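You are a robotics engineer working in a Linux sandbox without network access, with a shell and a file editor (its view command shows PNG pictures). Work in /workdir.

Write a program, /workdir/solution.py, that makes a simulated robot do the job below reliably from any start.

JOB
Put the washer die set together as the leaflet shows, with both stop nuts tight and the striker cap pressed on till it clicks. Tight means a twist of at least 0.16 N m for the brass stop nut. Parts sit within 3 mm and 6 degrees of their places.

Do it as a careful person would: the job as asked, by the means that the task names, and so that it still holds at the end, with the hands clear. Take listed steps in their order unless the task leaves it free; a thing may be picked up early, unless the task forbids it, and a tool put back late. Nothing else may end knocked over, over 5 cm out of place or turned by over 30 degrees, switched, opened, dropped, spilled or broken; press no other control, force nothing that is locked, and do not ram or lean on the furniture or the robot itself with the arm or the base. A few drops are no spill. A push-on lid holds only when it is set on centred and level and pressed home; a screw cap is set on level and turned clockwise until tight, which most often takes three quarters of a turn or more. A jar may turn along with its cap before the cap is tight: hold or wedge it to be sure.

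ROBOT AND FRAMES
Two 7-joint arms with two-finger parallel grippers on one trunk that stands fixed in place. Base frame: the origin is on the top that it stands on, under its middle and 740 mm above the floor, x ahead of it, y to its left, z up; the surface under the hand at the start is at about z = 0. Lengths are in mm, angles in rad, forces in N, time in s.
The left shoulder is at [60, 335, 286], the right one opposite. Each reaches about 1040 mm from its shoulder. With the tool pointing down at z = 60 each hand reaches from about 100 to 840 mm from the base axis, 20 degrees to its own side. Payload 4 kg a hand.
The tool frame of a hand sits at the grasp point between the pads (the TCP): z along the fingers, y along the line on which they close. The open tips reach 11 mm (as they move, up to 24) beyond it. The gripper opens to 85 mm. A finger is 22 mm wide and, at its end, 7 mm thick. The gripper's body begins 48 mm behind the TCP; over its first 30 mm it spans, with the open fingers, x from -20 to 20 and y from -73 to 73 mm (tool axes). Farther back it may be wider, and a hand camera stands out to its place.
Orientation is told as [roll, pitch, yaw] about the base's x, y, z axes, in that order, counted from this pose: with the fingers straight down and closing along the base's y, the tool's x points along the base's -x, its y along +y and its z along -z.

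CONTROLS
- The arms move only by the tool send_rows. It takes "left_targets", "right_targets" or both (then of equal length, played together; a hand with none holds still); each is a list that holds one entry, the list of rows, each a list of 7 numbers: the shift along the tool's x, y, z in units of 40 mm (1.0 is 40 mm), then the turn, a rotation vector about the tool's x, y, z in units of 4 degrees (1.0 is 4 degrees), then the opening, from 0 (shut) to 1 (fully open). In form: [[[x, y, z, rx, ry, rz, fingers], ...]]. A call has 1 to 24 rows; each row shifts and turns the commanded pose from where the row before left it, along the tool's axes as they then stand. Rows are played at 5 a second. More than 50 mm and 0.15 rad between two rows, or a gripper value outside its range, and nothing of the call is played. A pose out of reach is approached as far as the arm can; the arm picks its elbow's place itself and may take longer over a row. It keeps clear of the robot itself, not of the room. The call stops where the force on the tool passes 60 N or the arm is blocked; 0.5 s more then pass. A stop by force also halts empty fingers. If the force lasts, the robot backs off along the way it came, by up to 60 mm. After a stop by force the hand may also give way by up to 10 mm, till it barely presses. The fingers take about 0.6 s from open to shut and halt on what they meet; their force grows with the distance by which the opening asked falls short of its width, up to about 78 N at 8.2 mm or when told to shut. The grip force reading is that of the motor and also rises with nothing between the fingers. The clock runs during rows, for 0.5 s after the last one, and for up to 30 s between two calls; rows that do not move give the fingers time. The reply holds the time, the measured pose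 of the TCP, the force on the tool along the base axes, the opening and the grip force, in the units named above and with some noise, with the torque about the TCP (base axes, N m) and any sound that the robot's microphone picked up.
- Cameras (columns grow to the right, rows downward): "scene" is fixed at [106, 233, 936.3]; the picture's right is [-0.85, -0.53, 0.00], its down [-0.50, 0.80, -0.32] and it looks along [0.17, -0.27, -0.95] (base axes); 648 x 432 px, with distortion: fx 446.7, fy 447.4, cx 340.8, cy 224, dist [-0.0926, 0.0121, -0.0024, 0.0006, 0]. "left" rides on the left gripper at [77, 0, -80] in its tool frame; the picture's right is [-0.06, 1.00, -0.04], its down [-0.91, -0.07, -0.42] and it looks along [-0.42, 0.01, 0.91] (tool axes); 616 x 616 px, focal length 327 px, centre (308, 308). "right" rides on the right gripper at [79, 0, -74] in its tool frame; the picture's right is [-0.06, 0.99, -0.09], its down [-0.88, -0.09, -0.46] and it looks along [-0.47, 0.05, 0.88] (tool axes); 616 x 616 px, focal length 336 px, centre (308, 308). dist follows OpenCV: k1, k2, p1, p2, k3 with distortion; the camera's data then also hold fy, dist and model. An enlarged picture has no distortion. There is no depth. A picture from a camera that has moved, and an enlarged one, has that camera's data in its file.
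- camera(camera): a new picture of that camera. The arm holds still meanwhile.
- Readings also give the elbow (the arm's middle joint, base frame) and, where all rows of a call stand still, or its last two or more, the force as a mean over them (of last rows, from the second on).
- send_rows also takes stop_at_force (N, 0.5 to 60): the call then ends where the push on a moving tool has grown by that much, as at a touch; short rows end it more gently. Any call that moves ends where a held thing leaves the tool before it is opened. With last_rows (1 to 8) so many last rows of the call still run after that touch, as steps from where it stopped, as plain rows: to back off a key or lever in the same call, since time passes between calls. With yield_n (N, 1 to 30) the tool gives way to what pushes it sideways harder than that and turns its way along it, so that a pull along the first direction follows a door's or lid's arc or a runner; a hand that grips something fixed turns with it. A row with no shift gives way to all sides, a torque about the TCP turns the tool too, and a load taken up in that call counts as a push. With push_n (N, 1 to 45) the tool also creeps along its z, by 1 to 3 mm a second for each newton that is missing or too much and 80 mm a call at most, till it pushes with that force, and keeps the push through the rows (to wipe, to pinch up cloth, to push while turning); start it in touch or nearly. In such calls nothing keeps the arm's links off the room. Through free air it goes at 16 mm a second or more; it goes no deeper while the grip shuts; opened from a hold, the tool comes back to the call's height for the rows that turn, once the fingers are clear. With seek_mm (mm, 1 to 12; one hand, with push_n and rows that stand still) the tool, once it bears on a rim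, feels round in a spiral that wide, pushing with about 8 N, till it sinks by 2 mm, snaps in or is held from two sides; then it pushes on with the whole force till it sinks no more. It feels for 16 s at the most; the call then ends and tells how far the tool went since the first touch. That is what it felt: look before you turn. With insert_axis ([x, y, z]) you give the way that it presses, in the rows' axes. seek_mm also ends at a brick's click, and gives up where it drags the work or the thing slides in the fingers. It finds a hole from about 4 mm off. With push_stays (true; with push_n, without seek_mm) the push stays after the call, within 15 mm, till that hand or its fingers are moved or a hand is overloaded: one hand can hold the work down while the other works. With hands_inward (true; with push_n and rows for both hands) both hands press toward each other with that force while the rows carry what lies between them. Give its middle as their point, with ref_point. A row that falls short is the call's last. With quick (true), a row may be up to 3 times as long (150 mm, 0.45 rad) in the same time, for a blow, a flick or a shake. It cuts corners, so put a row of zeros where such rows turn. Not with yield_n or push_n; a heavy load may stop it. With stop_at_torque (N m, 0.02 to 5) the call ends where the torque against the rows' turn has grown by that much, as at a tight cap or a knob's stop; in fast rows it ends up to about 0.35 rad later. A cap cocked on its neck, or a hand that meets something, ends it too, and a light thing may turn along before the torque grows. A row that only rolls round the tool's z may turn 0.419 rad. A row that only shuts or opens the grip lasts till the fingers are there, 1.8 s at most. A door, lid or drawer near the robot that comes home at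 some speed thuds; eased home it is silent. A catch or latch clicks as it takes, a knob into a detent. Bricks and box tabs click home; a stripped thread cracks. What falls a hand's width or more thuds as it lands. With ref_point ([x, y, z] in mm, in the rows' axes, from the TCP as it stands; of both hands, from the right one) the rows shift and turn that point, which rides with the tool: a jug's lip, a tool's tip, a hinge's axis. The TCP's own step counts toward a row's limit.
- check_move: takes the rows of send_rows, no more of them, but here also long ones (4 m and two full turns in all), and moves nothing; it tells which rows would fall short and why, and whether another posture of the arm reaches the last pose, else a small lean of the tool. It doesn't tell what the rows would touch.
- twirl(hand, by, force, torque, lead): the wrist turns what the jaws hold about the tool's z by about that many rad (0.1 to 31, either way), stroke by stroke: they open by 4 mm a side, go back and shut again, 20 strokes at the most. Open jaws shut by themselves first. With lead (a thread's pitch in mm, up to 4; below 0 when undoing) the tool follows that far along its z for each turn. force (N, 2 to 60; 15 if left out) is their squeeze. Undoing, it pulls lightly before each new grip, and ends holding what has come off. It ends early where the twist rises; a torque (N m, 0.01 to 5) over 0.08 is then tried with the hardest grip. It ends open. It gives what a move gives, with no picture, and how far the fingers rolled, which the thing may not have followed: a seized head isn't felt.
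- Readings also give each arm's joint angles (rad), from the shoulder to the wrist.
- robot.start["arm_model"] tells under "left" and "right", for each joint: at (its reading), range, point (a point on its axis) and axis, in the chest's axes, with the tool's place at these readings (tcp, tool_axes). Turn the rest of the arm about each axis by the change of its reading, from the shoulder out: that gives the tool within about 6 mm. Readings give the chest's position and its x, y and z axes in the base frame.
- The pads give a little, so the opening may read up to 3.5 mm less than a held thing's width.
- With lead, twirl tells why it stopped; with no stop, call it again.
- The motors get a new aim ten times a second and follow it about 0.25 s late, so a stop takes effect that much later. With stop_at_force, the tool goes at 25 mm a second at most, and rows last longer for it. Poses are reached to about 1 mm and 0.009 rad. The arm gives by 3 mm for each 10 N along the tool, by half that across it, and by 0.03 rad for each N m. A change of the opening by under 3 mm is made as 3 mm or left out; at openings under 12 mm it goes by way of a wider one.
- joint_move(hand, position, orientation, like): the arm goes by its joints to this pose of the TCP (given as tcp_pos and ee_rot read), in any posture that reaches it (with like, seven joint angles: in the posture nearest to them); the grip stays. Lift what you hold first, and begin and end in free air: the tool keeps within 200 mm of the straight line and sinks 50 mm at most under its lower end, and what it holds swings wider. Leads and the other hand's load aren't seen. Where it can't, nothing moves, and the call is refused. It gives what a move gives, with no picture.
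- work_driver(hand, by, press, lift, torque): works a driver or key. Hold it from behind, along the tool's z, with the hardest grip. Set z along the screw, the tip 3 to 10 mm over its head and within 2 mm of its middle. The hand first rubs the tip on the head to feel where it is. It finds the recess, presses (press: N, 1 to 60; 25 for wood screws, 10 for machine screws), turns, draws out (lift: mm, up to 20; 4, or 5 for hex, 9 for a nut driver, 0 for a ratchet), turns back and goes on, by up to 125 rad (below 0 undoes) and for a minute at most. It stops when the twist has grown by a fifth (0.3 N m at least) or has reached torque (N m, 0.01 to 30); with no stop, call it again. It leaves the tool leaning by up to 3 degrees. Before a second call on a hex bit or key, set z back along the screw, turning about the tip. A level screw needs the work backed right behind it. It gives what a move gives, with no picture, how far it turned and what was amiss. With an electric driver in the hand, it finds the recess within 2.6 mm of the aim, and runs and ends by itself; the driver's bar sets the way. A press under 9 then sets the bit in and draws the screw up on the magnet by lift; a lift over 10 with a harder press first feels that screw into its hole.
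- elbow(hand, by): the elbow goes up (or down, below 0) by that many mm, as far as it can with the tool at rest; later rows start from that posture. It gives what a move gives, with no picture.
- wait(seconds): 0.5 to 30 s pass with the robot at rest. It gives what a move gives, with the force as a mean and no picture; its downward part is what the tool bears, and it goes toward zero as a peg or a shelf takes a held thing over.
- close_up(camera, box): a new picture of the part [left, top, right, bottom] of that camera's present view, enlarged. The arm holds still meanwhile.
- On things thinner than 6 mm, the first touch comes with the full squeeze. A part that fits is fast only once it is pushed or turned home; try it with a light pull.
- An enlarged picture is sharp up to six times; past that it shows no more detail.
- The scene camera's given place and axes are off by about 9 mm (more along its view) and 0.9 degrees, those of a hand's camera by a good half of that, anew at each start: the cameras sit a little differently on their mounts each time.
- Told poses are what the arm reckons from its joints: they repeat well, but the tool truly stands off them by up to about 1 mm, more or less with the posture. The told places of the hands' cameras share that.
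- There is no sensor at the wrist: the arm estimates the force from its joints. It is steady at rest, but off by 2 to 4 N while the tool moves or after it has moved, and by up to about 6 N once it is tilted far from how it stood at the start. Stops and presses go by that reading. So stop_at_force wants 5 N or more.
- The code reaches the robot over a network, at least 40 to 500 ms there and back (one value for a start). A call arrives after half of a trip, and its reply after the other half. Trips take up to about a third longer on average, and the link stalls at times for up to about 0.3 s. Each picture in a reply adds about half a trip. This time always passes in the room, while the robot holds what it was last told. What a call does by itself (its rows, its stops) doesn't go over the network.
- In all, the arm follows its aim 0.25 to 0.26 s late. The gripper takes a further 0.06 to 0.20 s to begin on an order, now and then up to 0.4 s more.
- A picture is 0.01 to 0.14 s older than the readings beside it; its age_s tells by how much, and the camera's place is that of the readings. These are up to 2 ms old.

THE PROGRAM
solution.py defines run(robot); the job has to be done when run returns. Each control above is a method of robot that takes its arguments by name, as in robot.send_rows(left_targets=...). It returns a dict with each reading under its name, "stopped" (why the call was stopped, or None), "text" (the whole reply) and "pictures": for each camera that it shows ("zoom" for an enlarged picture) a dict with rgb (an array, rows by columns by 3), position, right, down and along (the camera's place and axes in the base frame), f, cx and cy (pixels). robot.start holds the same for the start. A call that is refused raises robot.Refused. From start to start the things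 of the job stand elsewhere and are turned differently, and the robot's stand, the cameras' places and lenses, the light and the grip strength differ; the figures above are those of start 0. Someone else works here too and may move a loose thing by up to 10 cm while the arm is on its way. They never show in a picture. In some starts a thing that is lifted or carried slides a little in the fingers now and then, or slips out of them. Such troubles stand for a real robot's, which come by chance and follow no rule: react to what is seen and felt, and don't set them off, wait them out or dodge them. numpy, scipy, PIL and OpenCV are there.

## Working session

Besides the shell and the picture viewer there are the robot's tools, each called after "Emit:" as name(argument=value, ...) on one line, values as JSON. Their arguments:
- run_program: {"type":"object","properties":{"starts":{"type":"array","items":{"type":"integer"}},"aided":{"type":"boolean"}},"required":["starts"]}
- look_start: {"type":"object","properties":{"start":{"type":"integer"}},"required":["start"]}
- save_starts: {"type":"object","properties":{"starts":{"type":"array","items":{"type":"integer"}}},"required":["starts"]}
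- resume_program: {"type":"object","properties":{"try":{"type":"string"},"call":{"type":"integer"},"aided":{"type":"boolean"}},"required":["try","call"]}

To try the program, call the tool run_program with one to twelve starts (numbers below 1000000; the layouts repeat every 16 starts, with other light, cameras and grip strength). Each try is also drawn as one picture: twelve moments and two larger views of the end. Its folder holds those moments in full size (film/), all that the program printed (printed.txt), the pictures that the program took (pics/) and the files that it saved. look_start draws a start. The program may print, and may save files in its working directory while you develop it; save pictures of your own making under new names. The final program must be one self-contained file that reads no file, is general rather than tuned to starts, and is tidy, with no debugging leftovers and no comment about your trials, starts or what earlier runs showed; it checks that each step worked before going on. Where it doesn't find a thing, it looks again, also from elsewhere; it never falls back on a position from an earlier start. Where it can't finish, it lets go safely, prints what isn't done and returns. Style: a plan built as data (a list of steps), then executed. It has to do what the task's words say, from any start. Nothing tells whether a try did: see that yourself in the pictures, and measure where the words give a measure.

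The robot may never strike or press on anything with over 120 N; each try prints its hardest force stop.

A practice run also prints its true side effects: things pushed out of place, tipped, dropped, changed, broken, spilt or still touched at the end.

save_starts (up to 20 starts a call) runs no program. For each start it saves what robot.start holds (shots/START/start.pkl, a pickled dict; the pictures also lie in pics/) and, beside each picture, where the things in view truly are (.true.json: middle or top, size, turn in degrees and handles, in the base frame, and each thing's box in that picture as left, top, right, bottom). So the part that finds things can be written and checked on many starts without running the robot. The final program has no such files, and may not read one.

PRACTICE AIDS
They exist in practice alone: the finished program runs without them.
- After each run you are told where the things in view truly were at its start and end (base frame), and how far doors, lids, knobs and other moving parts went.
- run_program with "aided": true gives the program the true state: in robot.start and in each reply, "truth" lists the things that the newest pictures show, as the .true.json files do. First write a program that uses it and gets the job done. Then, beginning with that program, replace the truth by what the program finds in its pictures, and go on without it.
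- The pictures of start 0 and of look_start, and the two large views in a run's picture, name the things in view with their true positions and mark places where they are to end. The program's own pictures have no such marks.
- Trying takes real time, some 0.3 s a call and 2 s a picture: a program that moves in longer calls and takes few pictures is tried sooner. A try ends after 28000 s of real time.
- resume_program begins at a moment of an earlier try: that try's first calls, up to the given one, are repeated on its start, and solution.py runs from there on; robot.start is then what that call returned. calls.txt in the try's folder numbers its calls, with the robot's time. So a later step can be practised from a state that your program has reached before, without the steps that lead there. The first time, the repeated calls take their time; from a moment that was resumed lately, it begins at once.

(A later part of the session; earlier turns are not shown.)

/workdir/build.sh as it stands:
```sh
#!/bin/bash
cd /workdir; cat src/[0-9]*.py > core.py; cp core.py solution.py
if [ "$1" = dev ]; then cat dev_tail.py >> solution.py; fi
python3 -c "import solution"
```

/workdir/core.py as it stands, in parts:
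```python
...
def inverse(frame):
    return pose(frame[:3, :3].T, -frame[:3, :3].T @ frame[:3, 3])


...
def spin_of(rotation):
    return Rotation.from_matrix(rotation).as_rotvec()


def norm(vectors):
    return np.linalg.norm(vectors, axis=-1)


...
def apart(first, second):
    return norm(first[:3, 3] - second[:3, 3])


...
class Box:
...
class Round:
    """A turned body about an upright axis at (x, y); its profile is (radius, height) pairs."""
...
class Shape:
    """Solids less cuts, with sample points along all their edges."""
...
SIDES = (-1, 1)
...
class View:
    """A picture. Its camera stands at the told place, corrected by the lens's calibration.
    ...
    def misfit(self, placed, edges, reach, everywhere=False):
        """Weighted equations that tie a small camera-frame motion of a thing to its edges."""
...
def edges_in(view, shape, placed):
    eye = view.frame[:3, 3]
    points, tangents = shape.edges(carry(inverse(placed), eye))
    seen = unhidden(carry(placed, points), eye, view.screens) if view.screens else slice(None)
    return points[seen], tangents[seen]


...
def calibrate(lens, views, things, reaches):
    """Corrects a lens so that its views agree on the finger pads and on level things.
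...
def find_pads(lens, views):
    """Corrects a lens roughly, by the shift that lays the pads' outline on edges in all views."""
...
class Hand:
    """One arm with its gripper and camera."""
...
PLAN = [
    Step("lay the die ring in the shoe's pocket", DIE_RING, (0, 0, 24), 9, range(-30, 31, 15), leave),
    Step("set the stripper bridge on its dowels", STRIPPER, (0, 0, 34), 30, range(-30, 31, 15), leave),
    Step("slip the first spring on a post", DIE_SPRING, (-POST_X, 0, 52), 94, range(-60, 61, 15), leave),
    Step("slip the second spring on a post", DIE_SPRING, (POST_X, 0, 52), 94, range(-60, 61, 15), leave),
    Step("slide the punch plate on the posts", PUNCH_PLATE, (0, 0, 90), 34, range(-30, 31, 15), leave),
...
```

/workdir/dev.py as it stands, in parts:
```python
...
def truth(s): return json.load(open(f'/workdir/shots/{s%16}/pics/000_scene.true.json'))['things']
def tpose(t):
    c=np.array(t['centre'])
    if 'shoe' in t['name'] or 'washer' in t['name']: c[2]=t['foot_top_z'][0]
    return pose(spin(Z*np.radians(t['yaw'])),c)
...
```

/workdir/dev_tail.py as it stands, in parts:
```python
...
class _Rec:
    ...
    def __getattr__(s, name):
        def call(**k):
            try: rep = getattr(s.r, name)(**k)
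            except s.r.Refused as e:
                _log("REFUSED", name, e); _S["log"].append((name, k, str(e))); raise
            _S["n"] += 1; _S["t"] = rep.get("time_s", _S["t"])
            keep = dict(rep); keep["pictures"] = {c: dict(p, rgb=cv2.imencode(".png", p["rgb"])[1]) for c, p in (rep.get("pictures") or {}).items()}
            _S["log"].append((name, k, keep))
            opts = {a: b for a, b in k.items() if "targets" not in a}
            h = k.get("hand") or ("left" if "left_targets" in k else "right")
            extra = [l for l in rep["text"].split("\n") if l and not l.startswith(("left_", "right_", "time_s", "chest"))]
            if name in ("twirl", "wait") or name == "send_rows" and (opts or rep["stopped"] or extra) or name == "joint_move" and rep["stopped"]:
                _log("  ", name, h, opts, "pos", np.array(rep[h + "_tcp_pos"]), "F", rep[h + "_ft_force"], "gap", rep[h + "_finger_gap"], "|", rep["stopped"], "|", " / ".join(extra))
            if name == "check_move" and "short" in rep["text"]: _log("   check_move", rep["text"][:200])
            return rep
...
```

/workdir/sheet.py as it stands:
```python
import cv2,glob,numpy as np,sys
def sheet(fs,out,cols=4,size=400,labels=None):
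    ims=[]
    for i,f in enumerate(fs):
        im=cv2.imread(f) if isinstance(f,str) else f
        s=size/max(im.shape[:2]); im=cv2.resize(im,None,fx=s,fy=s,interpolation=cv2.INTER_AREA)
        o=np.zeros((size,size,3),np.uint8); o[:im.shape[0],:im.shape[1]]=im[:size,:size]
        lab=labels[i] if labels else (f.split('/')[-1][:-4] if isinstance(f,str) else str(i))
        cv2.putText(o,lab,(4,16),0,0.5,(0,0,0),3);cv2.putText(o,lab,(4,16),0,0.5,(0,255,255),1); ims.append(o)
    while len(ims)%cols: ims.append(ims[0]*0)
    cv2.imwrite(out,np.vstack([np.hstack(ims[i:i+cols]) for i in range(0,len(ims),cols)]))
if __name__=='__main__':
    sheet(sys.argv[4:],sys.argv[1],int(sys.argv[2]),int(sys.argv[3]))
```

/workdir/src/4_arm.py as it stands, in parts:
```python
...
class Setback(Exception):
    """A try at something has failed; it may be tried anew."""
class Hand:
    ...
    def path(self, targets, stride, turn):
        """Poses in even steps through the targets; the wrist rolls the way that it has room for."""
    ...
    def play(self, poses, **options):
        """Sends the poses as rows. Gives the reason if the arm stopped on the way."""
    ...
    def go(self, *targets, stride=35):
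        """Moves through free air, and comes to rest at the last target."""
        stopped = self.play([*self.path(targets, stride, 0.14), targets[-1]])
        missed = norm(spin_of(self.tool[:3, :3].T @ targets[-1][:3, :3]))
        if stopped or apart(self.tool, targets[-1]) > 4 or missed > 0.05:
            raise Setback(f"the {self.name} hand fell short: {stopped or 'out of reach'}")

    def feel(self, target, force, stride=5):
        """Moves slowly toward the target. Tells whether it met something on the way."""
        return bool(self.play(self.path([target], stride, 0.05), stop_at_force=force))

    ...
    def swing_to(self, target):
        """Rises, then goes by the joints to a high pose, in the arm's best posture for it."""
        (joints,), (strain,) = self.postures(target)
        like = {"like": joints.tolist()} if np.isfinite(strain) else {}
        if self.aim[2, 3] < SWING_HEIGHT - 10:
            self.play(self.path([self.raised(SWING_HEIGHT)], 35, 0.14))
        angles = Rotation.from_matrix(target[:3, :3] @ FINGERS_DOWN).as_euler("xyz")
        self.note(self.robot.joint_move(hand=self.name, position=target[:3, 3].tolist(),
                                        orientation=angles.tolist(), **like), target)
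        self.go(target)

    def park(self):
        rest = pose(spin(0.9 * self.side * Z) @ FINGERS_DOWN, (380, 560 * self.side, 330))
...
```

```bash
cd /workdir && sed -i 's/"time_s", "chest"))\]/"time_s", "chest")) and "joints allow" not in l]/' dev_tail.py && sed 's/| left joints.*//; s/| right joints.*//' runs/008_start2/log.txt | awk 'NR>88' | cut -c1-200 | head -42; python3 sheet.py tmp/a.png 4 400 runs/008_start2/o02[3-9]*.jpg
```

```text
[122 321s]    send_rows left {} pos [371.5  62.4 180.7] F [0.1, 0.1, 0.3] gap 39.6 | None 
[123 324s]    send_rows left {} pos [358.1  23.6  98. ] F [-1.9, -1.8, -0.2] gap 39.6 | None 
[124 324s]   fit#24 look_at RING q0.80 [358.2  23.9  75.3] t0.1 y63.2 moved [0.1 0.4 0.4]
[125 324s]   fit#25 follow_shoe GROUP q0.59 [358.6  23.5  11.3] t0.0 y-83.2 moved [0.5 0.2 0. ]
[126 327s]    send_rows left {} pos [358.7  22.8  71.5] F [-1.9, -0.7, 0.0] gap 39.6 | None 
[127 328s]    send_rows left {} pos [358.6  24.3  72.5] F [-1.7, -0.9, -0.7] gap 39.6 | None 
[128 331s]    send_rows left {'stop_at_force': 12} pos [358.3  23.8  58. ] F [-0.9, 0.2, 5.1] gap 39.6 | None 
[128 331s] enter die ring short 0.1 grasp drift [0.2 0.2 0.5] t0.2 y-0.1 cpu 0.2
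[129 333s]    send_rows left {} pos [358.2  23.9  58. ] F [-0.8, -0.6, 0.6] gap 58.0 | None 
[130 335s]    send_rows left {} pos [358.2  23.6 100.9] F [-0.5, -1.5, 0.5] gap 58.0 | None 
[131 335s]   fit#26 carry_out RING q0.72 [358.   23.6  36.1] t0.3 y-83.2 moved [-0.6  0.   0.8]
[131 335s] plan_move stripper bridge left cost 2.1 open 62 grasp z21.0 pitch 0; tool [297.2 202.7  43.1] t179.8 y-83.4 -> [358.6  23.5  66.3] t180.0 y-83.2 cpu 0.1
[132 338s]    send_rows left {} pos [358.1  22.9 300.2] F [0.0, -0.6, 0.0] gap 62.1 | None 
[134 343s]    send_rows left {} pos [296.9 202.4 299.8] F [0.9, 0.2, 1.0] gap 62.1 | None 
[135 345s]    send_rows left {} pos [297.6 202.6  88.2] F [-0.6, -0.4, 1.4] gap 62.1 | None 
[136 345s]   fit#27 take BRIDGE q0.92 [297.3 202.7  21.8] t0.1 y96.6 moved [ 0.2 -0.  -0.3]
[137 348s]    send_rows left {} pos [297.6 202.3  72.4] F [-1.6, -0.4, 2.0] gap 62.1 | None 
[138 350s]    send_rows left {'stop_at_force': 8} pos [297.6 202.4  42.1] F [-1.6, 0.4, 2.3] gap 62.1 | None 
[139 352s]    send_rows left {} pos [297.6 202.3  42.3] F [-1.2, 1.3, 9.4] gap 44.0 | None 
[140 354s]    send_rows left {} pos [297.8 202.7  72.7] F [0.5, 0.0, -3.3] gap 44.0 | None 
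[142 359s]    send_rows left {} pos [358.5  23.2 111.1] F [0.2, 0.8, -1.5] gap 44.0 | None 
[143 359s]   fit#28 look_at BRIDGE q0.88 [358.5  23.9  90.4] t0.2 y96.6 moved [0.  0.7 0.2]
[144 359s]   fit#29 follow_shoe GROUP q0.58 [358.4  23.8  11.3] t0.0 y-83.4 moved [-0.2  0.3  0. ]
[145 362s]    send_rows left {} pos [358.5  23.6 101.2] F [-0.6, -0.1, -1.8] gap 44.0 | None 
[146 363s]    send_rows left {} pos [358.5  23.5 101.4] F [-0.6, -0.1, -1.8] gap 44.0 | None 
[147 368s]    send_rows left {'stop_at_force': 12} pos [359.   22.8  66.6] F [-1.7, 3.5, 11.0] gap 44.0 | None 
[147 368s] enter stripper bridge short 0.7 grasp drift [0.5 0.2 0.4] t0.1 y0.0 cpu 0.3
[148 370s]    send_rows left {} pos [358.7  22.9  66.6] F [0.6, 0.3, 2.0] gap 62.4 | None 
[149 372s]    send_rows left {} pos [358.6  23.6 107.6] F [0.5, 0.6, 0.4] gap 62.4 | None 
[149 372s] Traceback (most recent call last):
  File "solution.py", line 1272, in run
    try: _run(_Rec(robot))
         ~~~~^^^^^^^^^^^^^
  File "solution.py", line 1211, in run
    carry_out(bench, step)
    ~~~~~~~~~^^^^^^^^^^^^^
  File "solution.py", line 1198, in carry_out
    load.release()
    ~~~~~~~~~~~~^^
  File "solution.py", line 1154, in release
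    hand.go(hand.aim @ shift(-STANDOFF * Z), stride=15)
    ~~~~~~~^^^^^^^^^^^^^^^^^^^^^^^^^^^^^^^^^^^^^^^^^^^^
```

View /workdir/tmp/a.png

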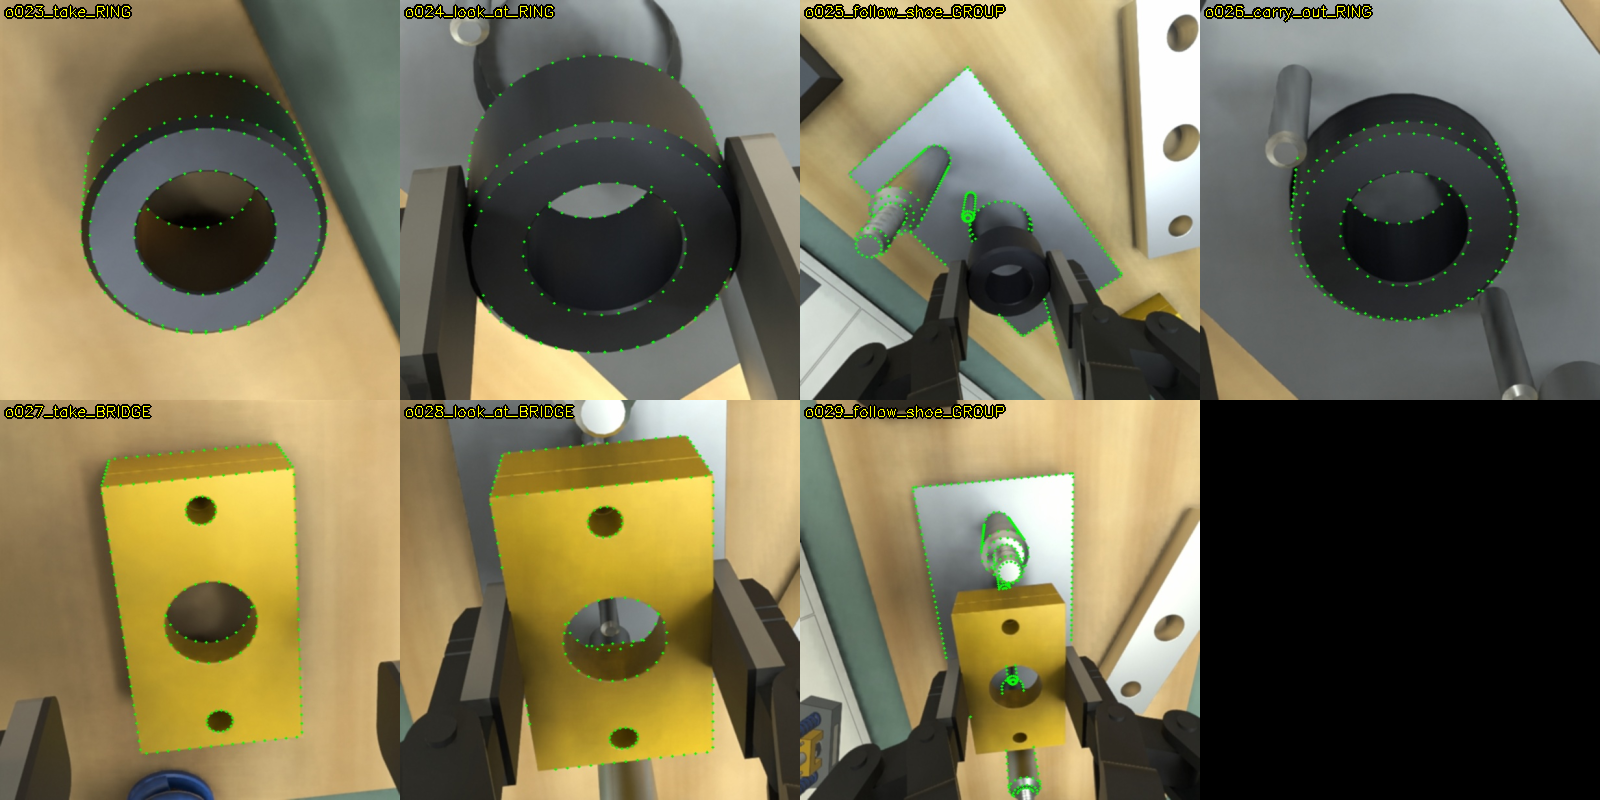

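```bash
cd /workdir && python3 - <<'EOF'
p='src/4_arm.py'; s=open(p).read()
a=s.index('        stopped = self.play([*self.path(targets, stride, 0.14), targets[-1]])'); b=s.index('    def feel(')
s=s[:a]+'''        goal = targets[-1]
        for way, allowed in (targets, 1.5), ([goal], 1.5), ([goal], 3):
            stopped = self.play([*self.path(way, stride, 0.14), goal])
            if stopped:
                raise Setback(f"the {self.name} hand was stopped: {stopped}")
            error = inverse(goal) @ self.tool
            if max(norm(error[:3, 3]), 70 * norm(spin_of(error[:3, :3]))) < allowed:
                return
        raise Setback(f"the {self.name} hand fell short")

'''+s[b:]
s=s.replace('''                                        orientation=angles.tolist(), **like), target)
        self.go(target)
''','''                                        orientation=angles.tolist(), **like), target)
        if apart(self.tool, target) > 2:
            self.go(target)
''')
open(p,'w').write(s)
EOF
./build.sh dev
```

```text
(no output)
```

Emit:
run_program(starts=[2,5,8])

```text
start 2: the program ran to its end; ended at 955 s after 226 calls; force stops 0; side effects: none; picture: runs/009_start2/film.png
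truly, at the start (base frame, mm): die shoe middle [358.0, 24.0, 68.0], turned -83.0 degrees; die ring middle [414.0, 186.0, 21.0], turned 39.0 degrees; yellow stripper bridge middle [297.0, 203.0, 22.0], turned 97.0 degrees; blue die spring middle [213.0, -123.0, 40.0], turned 147.0 degrees; blue die spring middle [306.0, 284.0, 40.0], turned -85.0 degrees; punch plate middle [234.0, 37.0, 18.0], turned -107.0 degrees; blanking punch middle [470.0, -152.0, 46.0], turned -68.0 degrees; red striker cap middle [391.0, -208.0, 21.0], turned -85.0 degrees; brass stop nut middle [330.0, -237.0, 19.0], turned -160.0 degrees; brass stop nut middle [177.0, -222.0, 7.0], turned 159.0 degrees; washer die set leaflet middle [590.0, 43.0, 131.0], turned -84.0 degrees; washer die set kit board middle [323.0, 20.0, 16.0], turned -83.0 degrees
truly, at the end (base frame, mm): die shoe middle [358.0, 24.0, 68.0], turned -83.0 degrees; die ring middle [358.0, 23.0, 35.0], turned -35.0 degrees; yellow stripper bridge middle [358.0, 23.0, 46.0], turned 97.0 degrees; blue die spring middle [365.0, -36.0, 64.0], turned 115.0 degrees; blue die spring middle [351.0, 84.0, 64.0], turned -124.0 degrees; punch plate middle [358.0, 24.0, 102.0], turned -83.0 degrees; blanking punch middle [470.0, -153.0, 47.0], turned -54.0 degrees; red striker cap middle [392.0, -208.0, 21.0], turned -85.0 degrees; brass stop nut middle [351.0, 83.0, 120.0], turned -92.0 degrees; brass stop nut middle [365.0, -36.0, 120.0], turned -98.0 degrees; washer die set leaflet middle [590.0, 43.0, 131.0], turned -84.0 degrees; washer die set kit board middle [324.0, 20.0, 16.0], turned -83.0 degrees
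CRASH ay, stride=25)
    ~~~~~~~^^^^^^^^^^^^^^^^^
  File "solution.py", line 809, in go
    raise Setback(f"the {self.name} hand was stopped: {stopped}")
<run_path>.Setback: the right hand was stopped: stopped in row 5 (right hand): the held thing left the tool; the commanded pose is now the measured one

start 5: the program ran to its end; ended at 474 s after 171 calls; force stops 0; side effects: die set plate is still touched; picture: runs/009_start5/film.png
truly, at the start (base frame, mm): die shoe middle [357.0, 14.0, 66.0], turned -113.0 degrees; die ring middle [424.0, 175.0, 19.0], turned 167.0 degrees; yellow stripper bridge middle [313.0, 200.0, 20.0], turned -36.0 degrees; blue die spring middle [258.0, 253.0, 38.0], turned 27.0 degrees; blue die spring middle [223.0, 164.0, 38.0], turned -72.0 degrees; punch plate middle [259.0, -137.0, 16.0], turned -72.0 degrees; blanking punch middle [466.0, -67.0, 44.0], turned -29.0 degrees; red striker cap middle [375.0, -183.0, 19.0], turned -46.0 degrees; brass stop nut middle [447.0, -231.0, 17.0], turned 48.0 degrees; brass stop nut middle [298.0, -276.0, 5.0], turned -96.0 degrees; washer die set leaflet middle [593.0, 92.0, 129.0], turned -85.0 degrees; washer die set kit board middle [349.0, 14.0, 14.0], turned -85.0 degrees
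truly, at the end (base frame, mm): die shoe middle [357.0, 14.0, 66.0], turned -113.0 degrees; die ring middle [357.0, 14.0, 33.0], turned 55.0 degrees; yellow stripper bridge middle [356.0, 14.0, 44.0], turned 66.0 degrees; blue die spring middle [333.0, -41.0, 62.0], turned 81.0 degrees; blue die spring middle [380.0, 69.0, 62.0], turned 17.0 degrees; punch plate middle [356.0, 14.0, 150.0], turned 67.0 degrees; blanking punch middle [466.0, -67.0, 44.0], turned -29.0 degrees; red striker cap middle [375.0, -183.0, 19.0], turned -46.0 degrees; brass stop nut middle [447.0, -231.0, 17.0], turned 48.0 degrees; brass stop nut middle [298.0, -276.0, 5.0], turned -96.0 degrees; washer die set kit board middle [349.0, 14.0, 14.0], turned -85.0 degrees; washer die set leaflet middle [593.0, 92.0, 129.0], turned -85.0 degrees
CRASH w_shoe([hand.look(carry(bench.shoe, SHOE.points), 10, screens)])
    ~~~~~~~~~~~~~~~~~^^^^^^^^^^^^^^^^^^^^^^^^^^^^^^^^^^^^^^^^^^^^^^^^^^^^^^^^^^
  File "solution.py", line 1074, in follow_shoe
    raise Setback("the die shoe is not where it was")
<run_path>.Setback: the die shoe is not where it was

start 8: the program ran to its end; ended at 222 s after 82 calls; force stops 0; side effects: die set die was dropped, not set down; picture: runs/009_start8/film.png
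truly, at the start (base frame, mm): die shoe middle [425.0, 13.0, 63.0], turned 98.0 degrees; die ring middle [445.0, 151.0, 16.0], turned -47.0 degrees; yellow stripper bridge middle [368.0, 249.0, 17.0], turned 46.0 degrees; blue die spring middle [363.0, -143.0, 35.0], turned 47.0 degrees; blue die spring middle [234.0, 207.0, 35.0], turned -81.0 degrees; punch plate middle [249.0, 63.0, 13.0], turned 95.0 degrees; blanking punch middle [459.0, 238.0, 41.0], turned 5.0 degrees; red striker cap middle [426.0, -189.0, 16.0], turned 19.0 degrees; brass stop nut middle [417.0, -240.0, 14.0], turned -164.0 degrees; brass stop nut middle [271.0, -201.0, 14.0], turned -117.0 degrees; washer die set leaflet middle [607.0, 9.0, 125.0], turned -93.0 degrees; washer die set kit board middle [354.0, 23.0, 11.0], turned -90.0 degrees
truly, at the end (base frame, mm): die shoe middle [425.0, 13.0, 63.0], turned 98.0 degrees; die ring middle [444.0, 151.0, 16.0], turned -41.0 degrees; yellow stripper bridge middle [368.0, 249.0, 17.0], turned 46.0 degrees; blue die spring middle [363.0, -143.0, 35.0], turned 47.0 degrees; blue die spring middle [234.0, 207.0, 35.0], turned -81.0 degrees; punch plate middle [249.0, 63.0, 13.0], turned 95.0 degrees; blanking punch middle [459.0, 238.0, 41.0], turned 5.0 degrees; red striker cap middle [426.0, -189.0, 16.0], turned 19.0 degrees; brass stop nut middle [417.0, -240.0, 14.0], turned -164.0 degrees; brass stop nut middle [271.0, -201.0, 14.0], turned -117.0 degrees; washer die set leaflet middle [607.0, 9.0, 125.0], turned -93.0 degrees; washer die set kit board middle [354.0, 23.0, 11.0], turned -90.0 degrees
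CRASH *way, stride=25)
    ~~~~~~~^^^^^^^^^^^^^^^^^
  File "solution.py", line 809, in go
    raise Setback(f"the {self.name} hand was stopped: {stopped}")
<run_path>.Setback: the left hand was stopped: stopped in row 6 (left hand): the held thing left the tool; the commanded pose is now the measured one
```

```bash
cd /workdir && cat > lg.sh <<'EOF'
#!/bin/bash
# lg.sh rundir [from-pattern]
sed -n "/${2:-plan_move}/,\$p" runs/$1/log.txt | grep -v "^ \|Traceback" | sed "s/{'stop_at_force': \([0-9]*\)}/f\1/; s/| None | *//; s/; the commanded pose is now the measured one//g; s/  */ /g; s/ cpu [0-9.]*//" | cut -c1-${W:-230}
EOF
chmod +x lg.sh; W=420 ./lg.sh 009_start2 "plan_move die spring" | grep -v "f8 "; echo; ./lg.sh 009_start5 "plan_move punch plate"; echo; ./lg.sh 009_start8
```

```text
[110 316s] plan_move die spring left cost 2.1 open 47 grasp z33.3 pitch 15; tool [310.1 283.5 73. ] t164.9 y-9.0 -> [354.6 80. 96.6] t165.0 y-48.2
[114 326s] fit#31 take SPRING q0.81 [304.4 284.6 38.5] t1.0 y171.0 moved [-1.5 0.3 -1.3]
[121 340s] fit#32 look_at SPRING q0.77 [351.9 83.5 172.2] t0.9 y131.8 moved [0. 0.1 0.5]
[122 340s] fit#33 follow_shoe GROUP q0.58 [358.3 23.4 11.4] t0.0 y-83.3 moved [-0.4 -0.2 0. ]
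[125 350s] send_rows left f12 pos [354.1 80.3 148.1] F [-0.8, 0.4, 1.1] gap 28.4 
[126 355s] send_rows left f12 pos [353.8 80.5 100.6] F [0.6, -0.5, 1.1] gap 28.4 
[127 357s] send_rows left f12 pos [354. 80.5 96.5] F [-2.1, 0.0, 5.3] gap 28.4 
[127 357s] enter die spring short 0.3 grasp drift [0.2 0.2 0.4] t0.8 y-0.1
[132 364s] fit#34 carry_out SPRING q0.60 [350.2 84.9 63. ] t2.0 y-83.4 moved [-1.1 1.8 -0.3]
[132 364s] plan_move die spring left cost 1.8 open 47 grasp z40.6 pitch 0; tool [ 212.2 -122.8 80.9] t179.7 y11.4 -> [365.3 -36.2 104. ] t180.0 y-20.9
[136 374s] fit#35 take SPRING q0.77 [ 212.1 -123.3 39.3] t0.3 y-168.6 moved [ 0.1 -0.5 -1. ]
[143 387s] fit#36 look_at SPRING q0.82 [365. -35.6 171.6] t1.4 y159.5 moved [-0.9 0.1 -1.3]
[144 387s] fit#37 follow_shoe GROUP q0.55 [358.2 23.3 11.4] t0.0 y-83.4 moved [-0.1 -0.1 -0. ]
[147 397s] send_rows left f12 pos [365.9 -36.4 156.1] F [0.5, -0.5, 0.5] gap 28.4 
[148 403s] send_rows left f12 pos [365.1 -36.3 108.4] F [0.6, -0.3, 1.7] gap 28.4 
[149 404s] send_rows left f12 pos [365.6 -36.7 104.6] F [-0.7, 0.5, 5.7] gap 28.4 
[149 404s] enter die spring short -0.6 grasp drift [ 0.6 0.2 -1.2] t1.3 y-0.0
[152 408s] fit#38 carry_out SPRING q0.73 [364.3 -36.1 62.5] t0.2 y-83.4 moved [-0.8 0.2 -0.8]
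[152 408s] plan_move punch plate right cost 1.2 open 66 grasp z18.3 pitch 0; tool [234.3 36.3 36.1] t179.7 y73.0 -> [358.2 23.3 119.7] t180.0 y96.6
[157 433s] fit#39 take PLATE q0.81 [234.3 35.9 17.1] t0.6 y-107.1 moved [ 0.1 -0.4 -0.7]
[164 445s] fit#40 look_at PLATE q0.74 [358.3 23. 151. ] t0.0 y-83.7 moved [-0.1 -0.2 0.2]
[165 445s] fit#41 follow_shoe GROUP q0.36 [358.3 23.1 11.4] t0.0 y-83.6 moved [ 0.1 -0.2 -0. ]
[168 455s] send_rows right f12 pos [358.3 23.5 119.8] F [-1.6, -0.6, 3.7] gap 47.9 
[168 455s] enter punch plate short 0.2 grasp drift [0. 0. 0.1] t0.0 y-0.1
[172 460s] fit#42 carry_out PLATE q0.80 [358. 23.4 101.1] t0.7 y-83.5 moved [-0.3 0.3 -0.3]
[172 460s] plan_move stop nut right cost 1.9 open 48 grasp z19.5 pitch 0; tool [ 329.5 -237.2 39.2] t179.7 y-51.7 -> [351.6 82.8 137.9] t180.0 y13.4
[176 472s] fit#43 take NUT q0.70 [ 330.3 -237.6 20.1] t0.3 y128.3 moved [ 0.7 -0.5 0.4]
[183 487s] fit#44 look_at NUT q0.66 [352.3 83. 158.2] t0.5 y-166.6 moved [0.9 0.3 0.2]
[184 487s] fit#45 follow_shoe GROUP q0.47 [357.9 23.3 11.4] t0.0 y-83.4 moved [-0.4 0.2 0. ]
[187 495s] send_rows right f12 pos [351.2 82.8 147.8] F [-0.2, -0.8, 1.8] gap 29.2 | stopped in row 12 (right hand): the force on the tool changed by as much as was asked; the commanded pose now lies on the row's line, as far along as the tool got | stopped in row 12 (right hand): the force on the tool changed by as much as was asked; the commanded pose now lies on the row's line, as far along as the tool got
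[187 495s] enter stop nut short 10.0 grasp drift [-1.1 0. 0.1] t0.7 y0.0
[188 561s] twirl right {'hand': 'right', 'by': 31, 'force': 25, 'torque': 0.3, 'lead': 1.25} pos [351.8 83.4 144.3] F [0.2, 0.1, 2.0] gap 44.0 fingers rolled: 15.359 / strokes: 6
[189 622s] twirl right {'hand': 'right', 'by': 31, 'force': 25, 'torque': 0.3, 'lead': 1.25} pos [350.3 82.3 143.3] F [0.4, -2.6, 0.6] gap 44.0 fingers rolled: 12.566 / strokes: 5
[190 687s] twirl right {'hand': 'right', 'by': 31, 'force': 25, 'torque': 0.3, 'lead': 1.25} pos [350.9 82.8 141.6] F [-1.1, -2.2, 1.6] gap 44.0 | the twist at the wrist rose to the torque asked for | fingers rolled: 9.756 / strokes: 6 / stopped: the twist at the wrist rose to the torque asked for
[193 691s] fit#46 carry_out NUT q0.74 [351.8 82.8 120.9] t1.0 y-83.4 moved [ 0.8 -0.1 2.5]
[193 691s] plan_move stop nut left cost 2.2 open 48 grasp z19.5 pitch 0; tool [ 177.3 -222.1 27.7] t176.4 y-29.3 -> [364.7 -36.3 137.9] t180.0 y70.9
[198 717s] fit#47 take NUT q0.66 [ 177.1 -222. 7.7] t1.3 y150.7 moved [ 0.8 -0.4 -0.5]
[205 732s] fit#48 look_at NUT q0.74 [364.6 -35.1 159.2] t4.1 y-109.2 moved [-0.3 0.4 1.1]
[206 732s] fit#49 follow_shoe GROUP q0.46 [357.6 23.3 11.4] t0.0 y-83.2 moved [-0.2 0. 0. ]
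[209 740s] send_rows left f12 pos [365.2 -34.9 146.4] F [-0.1, 1.0, 2.3] gap 29.6 | stopped in row 12 (left hand): the force on the tool changed by as much as was asked; the commanded pose now lies on the row's line, as far along as the tool got | stopped in row 12 (left hand): the force on the tool changed by as much as was asked; the commanded pose now lies on the row's line, as far along as the tool got
[209 740s] enter stop nut short 9.5 grasp drift [-0.5 0.1 1. ] t4.3 y0.0
[210 808s] twirl left {'hand': 'left', 'by': 31, 'force': 25, 'torque': 0.3, 'lead': 1.25} pos [365.6 -35.9 140.8] F [-0.2, -0.3, 1.5] gap 44.0 fingers rolled: 17.977 / strokes: 6
[211 868s] twirl left {'hand': 'left', 'by': 31, 'force': 25, 'torque': 0.3, 'lead': 1.25} pos [365.1 -35.2 139. ] F [0.8, -0.5, 1.7] gap 44.0 fingers rolled: 12.915 / strokes: 5
[212 919s] twirl left {'hand': 'left', 'by': 31, 'force': 25, 'torque': 0.3, 'lead': 1.25} pos [364.7 -35.6 136.7] F [0.4, 0.6, 2.0] gap 43.5 | the twist at the wrist rose to the torque asked for | fingers rolled: 6.51 / strokes: 5 / stopped: the twist at the wrist rose to the torque asked for
[215 922s] fit#50 carry_out NUT q0.67 [364.3 -36.8 121.1] t2.4 y-83.1 moved [-0.5 -0.6 2.8]
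[215 922s] plan_move blanking punch right cost 1.3 open 48 grasp z47.5 pitch 0; tool [ 469.7 -151.6 94. ] t179.7 y-2.1 -> [357.6 23.3 134.9] t180.0 y-39.7
[220 943s] fit#51 take PUNCH q0.72 [ 470.3 -151.9 46.1] t0.3 y177.9 moved [ 0.8 -0.2 -0.4]
[226 954s] send_rows right {} pos [ 470.5 -151.9 209.2] F [-1.5, -0.9, 1.3] gap 20.7 | stopped in row 5 (right hand): the held thing left the tool | stopped in row 5 (right hand): the held thing left the tool
[226 954s] SETBACK in enter the right hand was stopped: stopped in row 5 (right hand): the held thing left the tool
<run_path>.Setback: the right hand was stopped: stopped in row 5 (right hand): the held thing left the tool

[226 954s] end;

[158 445s] plan_move punch plate left cost 1.6 open 66 grasp z18.3 pitch 0; tool [ 258.4 -137.3 33.8] t179.9 y-72.0 -> [356.2 14.5 117.5] t180.0 y66.8
[162 456s] fit#39 take PLATE q0.78 [ 258.3 -137.1 14.8] t0.4 y108.1 moved [-0.1 0.3 -0.7]
[164 462s] send_rows left f8 pos [ 258.1 -137.5 32.5] F [-0.1, 0.1, 0.4] gap 65.6 
[170 472s] fit#40 look_at PLATE q0.81 [356. 13.7 148.7] t0.6 y-113.2 moved [-0.4 -0.8 0.1]
[171 472s] fit#41 follow_shoe GROUP q0.30 [354.5 15. 9.2] t0.0 y-115.3 moved [-1.7 0.5 0. ]
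[171 472s] SETBACK in enter the die shoe is not where it was
<run_path>.Setback: the die shoe is not where it was

[171 472s] end;

[73 195s] plan_move die ring left cost 1.5 open 58 grasp z23.1 pitch 0; tool [444.3 151.2 38.5] t179.5 y29.7 -> [424.6 13.2 52.6] t180.0 y66.8
[76 213s] fit#23 take RING q0.81 [444.6 151.1 15.6] t0.0 y-150.3 moved [ 0.5 -0.1 0.2]
[78 217s] send_rows left f8 pos [445. 151.2 38.8] F [1.2, -0.9, 2.3] gap 57.1 
[82 222s] send_rows left {} pos [443.4 145. 175.2] F [0.4, -0.8, 1.4] gap 30.4 | stopped in row 6 (left hand): the held thing left the tool | stopped in row 6 (left hand): the held thing left the tool
[82 222s] SETBACK in enter the left hand was stopped: stopped in row 6 (left hand): the held thing left the tool
<run_path>.Setback: the left hand was stopped: stopped in row 6 (left hand): the held thing left the tool

[82 222s] end;
```

```bash
cd /workdir && cat >> dev.py <<'EOF'
def rec(d):
    st,L=pickle.load(open(f'/workdir/runs/{d}/rec.pkl','rb'))
    for n,k,r in L:
        if isinstance(r,dict):
            for p in r['pictures'].values(): p['rgb']=cv2.imdecode(p['rgb'],1)
    return st,[l for l in L if isinstance(l[2],dict)]
EOF
python3 -c "
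from dev import *
for d,h,rng in (('009_start8','left',range(78,83)),('009_start2','right',range(222,227)),('009_start2','right',range(186,193))):
    st,L=rec(d)
    for i in rng:
        n,k,r=L[i-1]
        if h+'_tcp_pos' in r: print(i,n,r['time_s'],r[h+'_tcp_pos'],r[h+'_finger_gap'],r[h+'_finger_force'],r[h+'_ft_force'],r[h+'_wrist_torque'])
    print([k for k in r if not k.startswith(('left_','right_'))])
print(L[189][2]['text'][-700:])
"; python3 sheet.py tmp/a.png 4 450 runs/009_start5/o04[01]*.jpg runs/009_start2/o0{31,34,41,46,47,48}*.jpg
```

```text
78 send_rows 217.2 [445.0, 151.2, 38.8] 57.1 0.1 [1.2, -0.9, 2.3] [0.23, 0.11, 0.17]
79 send_rows 218.9 [445.1, 151.2, 39.0] 38.9 43.3 [1.1, -0.9, 2.4] [0.23, 0.12, 0.17]
80 send_rows 220.6 [444.9, 150.8, 68.9] 38.9 43.6 [0.3, -0.7, -0.8] [0.24, 0.13, -0.09]
82 send_rows 222.3 [443.4, 145.0, 175.2] 30.4 0.1 [0.4, -0.8, 1.4] [0.21, 0.08, 0.01]
['stopped', 'text', 'time_s', "left joints allow a turn about the tool's z of", 'chest position', 'chest axes', 'stopped in row 6 (left hand)', 'pictures']
222 send_rows 948.4 [470.5, -151.6, 93.3] 47.9 0.1 [0.2, -0.2, 1.8] [0.01, 0.28, 0.09]
223 send_rows 950.2 [470.6, -151.7, 93.5] 29.9 42.0 [-0.8, -0.6, 2.2] [0.09, 0.09, 0.16]
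224 send_rows 952.2 [470.5, -152.2, 123.6] 29.9 42.5 [-1.3, -1.7, -2.3] [0.38, -0.17, 0.02]
226 send_rows 954.5 [470.5, -151.9, 209.2] 20.7 0.1 [-1.5, -0.9, 1.3] [0.25, -0.11, 0.0]
['stopped', 'text', 'time_s', "right joints allow a turn about the tool's z of", 'chest position', 'chest axes', 'stopped in row 5 (right hand)', 'pictures']
186 send_rows 491.5 [350.3, 82.9, 161.1] 29.2 50.8 [-0.1, 0.6, 1.7] [0.02, 0.1, 0.01]
187 send_rows 494.8 [351.2, 82.8, 147.8] 29.2 50.6 [-0.2, -0.8, 1.8] [0.24, -0.06, 0.15]
188 twirl 560.6 [351.8, 83.4, 144.3] 44.0 0.0 [0.2, 0.1, 2.0] [0.13, 0.28, 0.07]
189 twirl 621.8 [350.3, 82.3, 143.3] 44.0 0.0 [0.4, -2.6, 0.6] [0.38, 0.26, -0.11]
190 twirl 687.3 [350.9, 82.8, 141.6] 44.0 0.0 [-1.1, -2.2, 1.6] [0.34, 0.01, 0.02]
191 send_rows 688.8 [350.9, 82.8, 141.6] 47.9 0.0 [-1.1, -2.2, 1.6] [0.33, 0.02, 0.03]
192 send_rows 690.6 [351.4, 82.9, 187.0] 47.9 0.0 [-1.2, -1.6, 0.2] [0.23, -0.09, -0.18]
['stopped', 'text', 'time_s', "right joints allow a turn about the tool's z of", 'chest position', 'chest axes', 'pictures']
4, -0.07, 0.09]
left_finger_gap: 46.8
left_finger_force: 0.2
left_joint angles: [-1.466, 0.471, -1.293, 1.529, 0.452, 1.484, 2.402]
left_elbow: [70.0, 515.9, 664.2]
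right_tcp_pos: [350.9, 82.8, 141.6]
right_ee_rot: [-0.004, -0.005, -3.142]
right_ft_force: [-1.1, -2.2, 1.6]
right_mean force: [-1.13, -2.13, 1.56]
right_wrist_torque: [0.34, 0.01, 0.02]
right_finger_gap: 44.0
right_finger_force: 0.0
right_joint angles: [1.023, 0.621, 0.115, 1.548, -0.089, 0.977, -0.878]
right_elbow: [192.1, -123.0, 628.2]
chest position: [-0.1, -0.0, 285.8]
chest axes: [[1.0, 0.0, 0.0], [0.0, 1.0, 0.0], [0.0, 0.0, 1.0]]
fingers rolled: 9.756
strokes: 6
stopped: the twist at the wrist rose to the torque asked for
```

View /workdir/tmp/a.png

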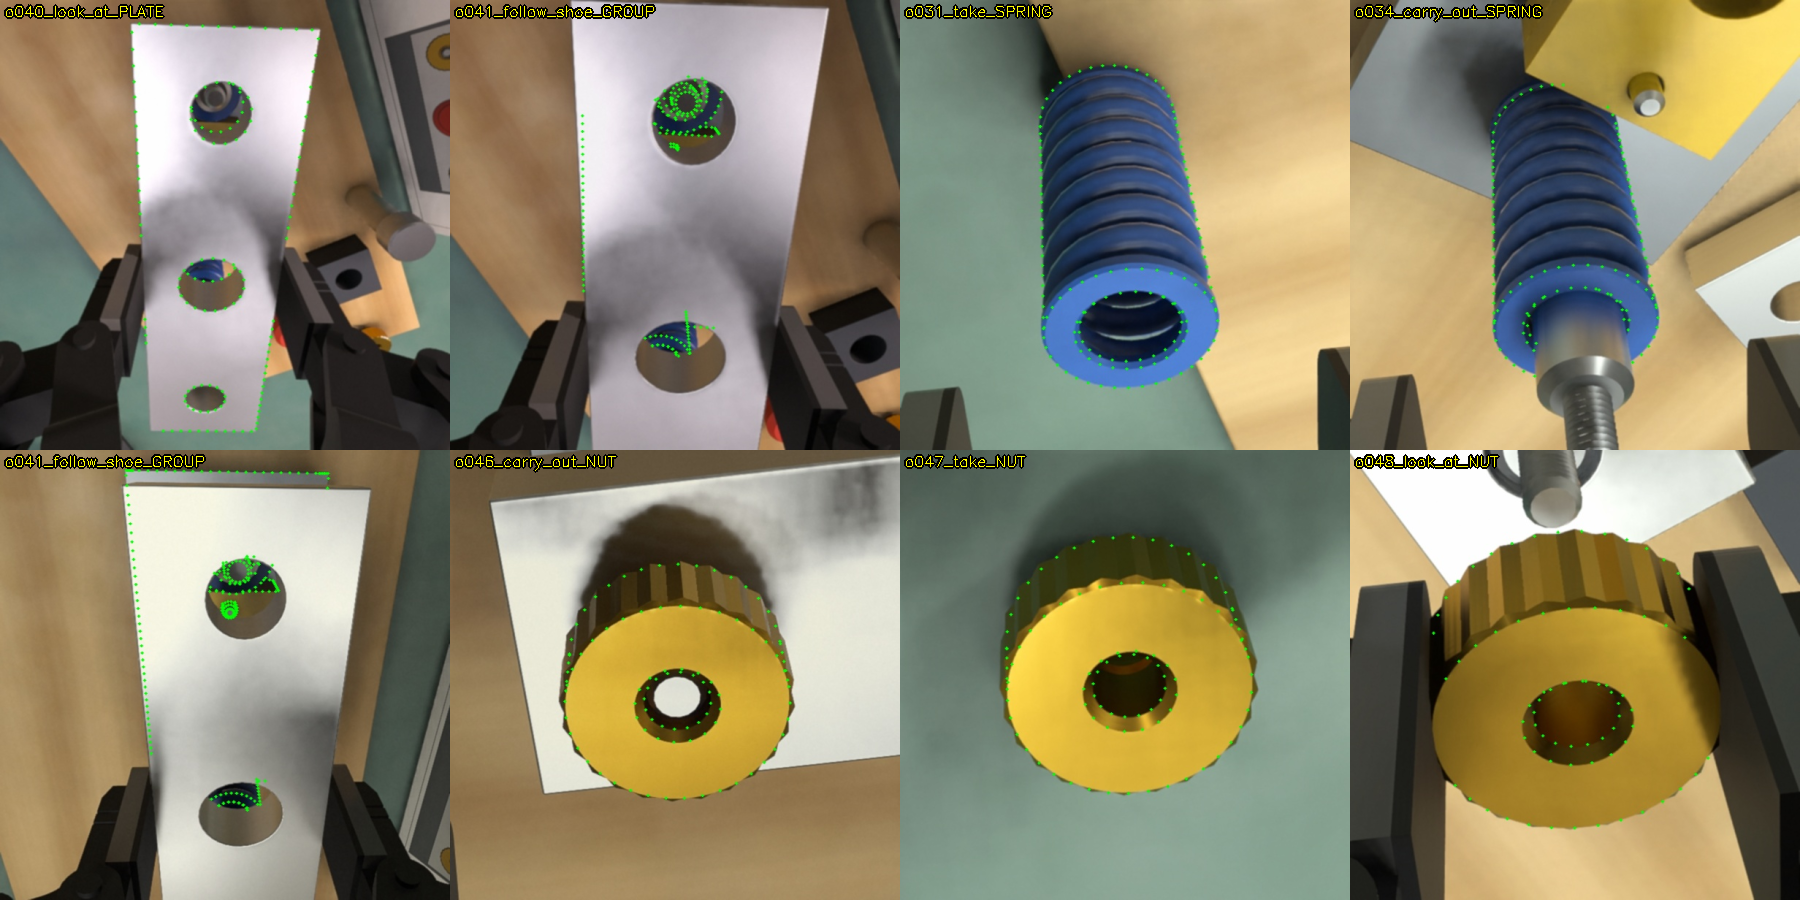

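```bash
cd /workdir && for d in runs/009_start*; do echo $d $(ls -l --time-style=+%T $d/pics | awk '{print $6}' | sort | sed -n '2p;$p') $(ls -l --time-style=+%T $d/{o001*,log.txt,film.png} | awk '{print $6}') $(tail -1 $d/log.txt); done; cat > dims5.py <<'EOF'
from dev import *
import core
def shoe(b,post,ch,stud,dow,pk,pr,sr):
    return Shape([Box((-85,85),(-45,45),(0,b)),*(Round((8,b),(8,post-ch),(pr,post),x=s*60) for s in SIDES),*(Round((3.9,post),(3.9,stud-1.5),(sr,stud),x=s*60) for s in SIDES),*(Round((3,b),(3,dow-1.5),(1.8,dow),x=s*30) for s in SIDES)],[Round((20.3,pk),(20.3,b))],step=4)
P=np.array([23.5,99.5,2.5,117.5,53.5,14.5,6,2.9]); D=[]
for s in (2,5,8):
    st,L=rec(f'009_start{s}'); R=types.SimpleNamespace(start=st); T={t['name']:tpose(t) for t in truth(s)}
    for n in ('left','right'):
        H=Hand(R,n); V=[View(list(r['pictures'].values())[0],H.lens,85.2) for c,k,r in L if k.get('camera')==n][:5]
        find_pads(H.lens,V[:2]); p,=calibrate(H.lens,V,[(shoe(*P),T['die shoe'])],(4,3,2,1.2,.7,.4,.25)); D.append([H.lens,V,p,T['die shoe']])
def score(P):
    S=shoe(*P); t=0
    for d in D:
        d[2],=calibrate(d[0],d[1],[(S,d[2])],(.4,.25)); t+=np.mean([v.misfit(d[2],edges_in(v,S,d[2]),.25)[2].mean() for v in d[1][2:]])
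    return t/len(D)
best=score(P); print(best)
for step in (.8,.4):
    for i in range(len(P)):
        for sg in (1,-1):
            ok=False
            while True:
                Q=P.copy(); Q[i]+=sg*step; v=score(Q)
                if v>best: best,P,ok=v,Q,True
                else: break
            if ok: break
    print(P,best,[(d[2]-d[3])[:3,3] for d in D],flush=True)
EOF
time python3 dims5.py
```

```text
runs/009_start2 00:00:00 00:00:00 00:00:00 14:38:22 14:20:50 [226 954s] end; cpu 54
runs/009_start5 00:00:00 00:00:00 00:00:00 14:27:35 14:20:42 [171 472s] end; cpu 53
runs/009_start8 00:00:00 00:00:00 00:00:00 14:23:36 14:20:39 [82 222s] end; cpu 49
0.6613268931031305
[ 23.5  99.5   2.5 115.9  54.3  12.9   6.    2.9] 0.7036151425728988 [array([ 0.17, -0.72,  0.  ]), array([ 0.01, -0.66,  0.02]), array([-0.77,  0.18, -0.31]), array([-0.65,  0.15, -0.35]), array([-0.47,  0.17, -1.19]), array([-0.4 ,  0.15, -0.68])]
[ 23.5  99.5   2.5 116.3  53.9  12.9   6.    2.9] 0.7124235282380421 [array([ 0.17, -0.72,  0.07]), array([ 0.01, -0.67,  0.06]), array([-0.77,  0.18, -0.26]), array([-0.65,  0.14, -0.22]), array([-0.47,  0.18, -1.16]), array([-0.4 ,  0.15, -0.63])]
real	0m37.089s
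user	0m36.674s
sys	0m0.610s
```

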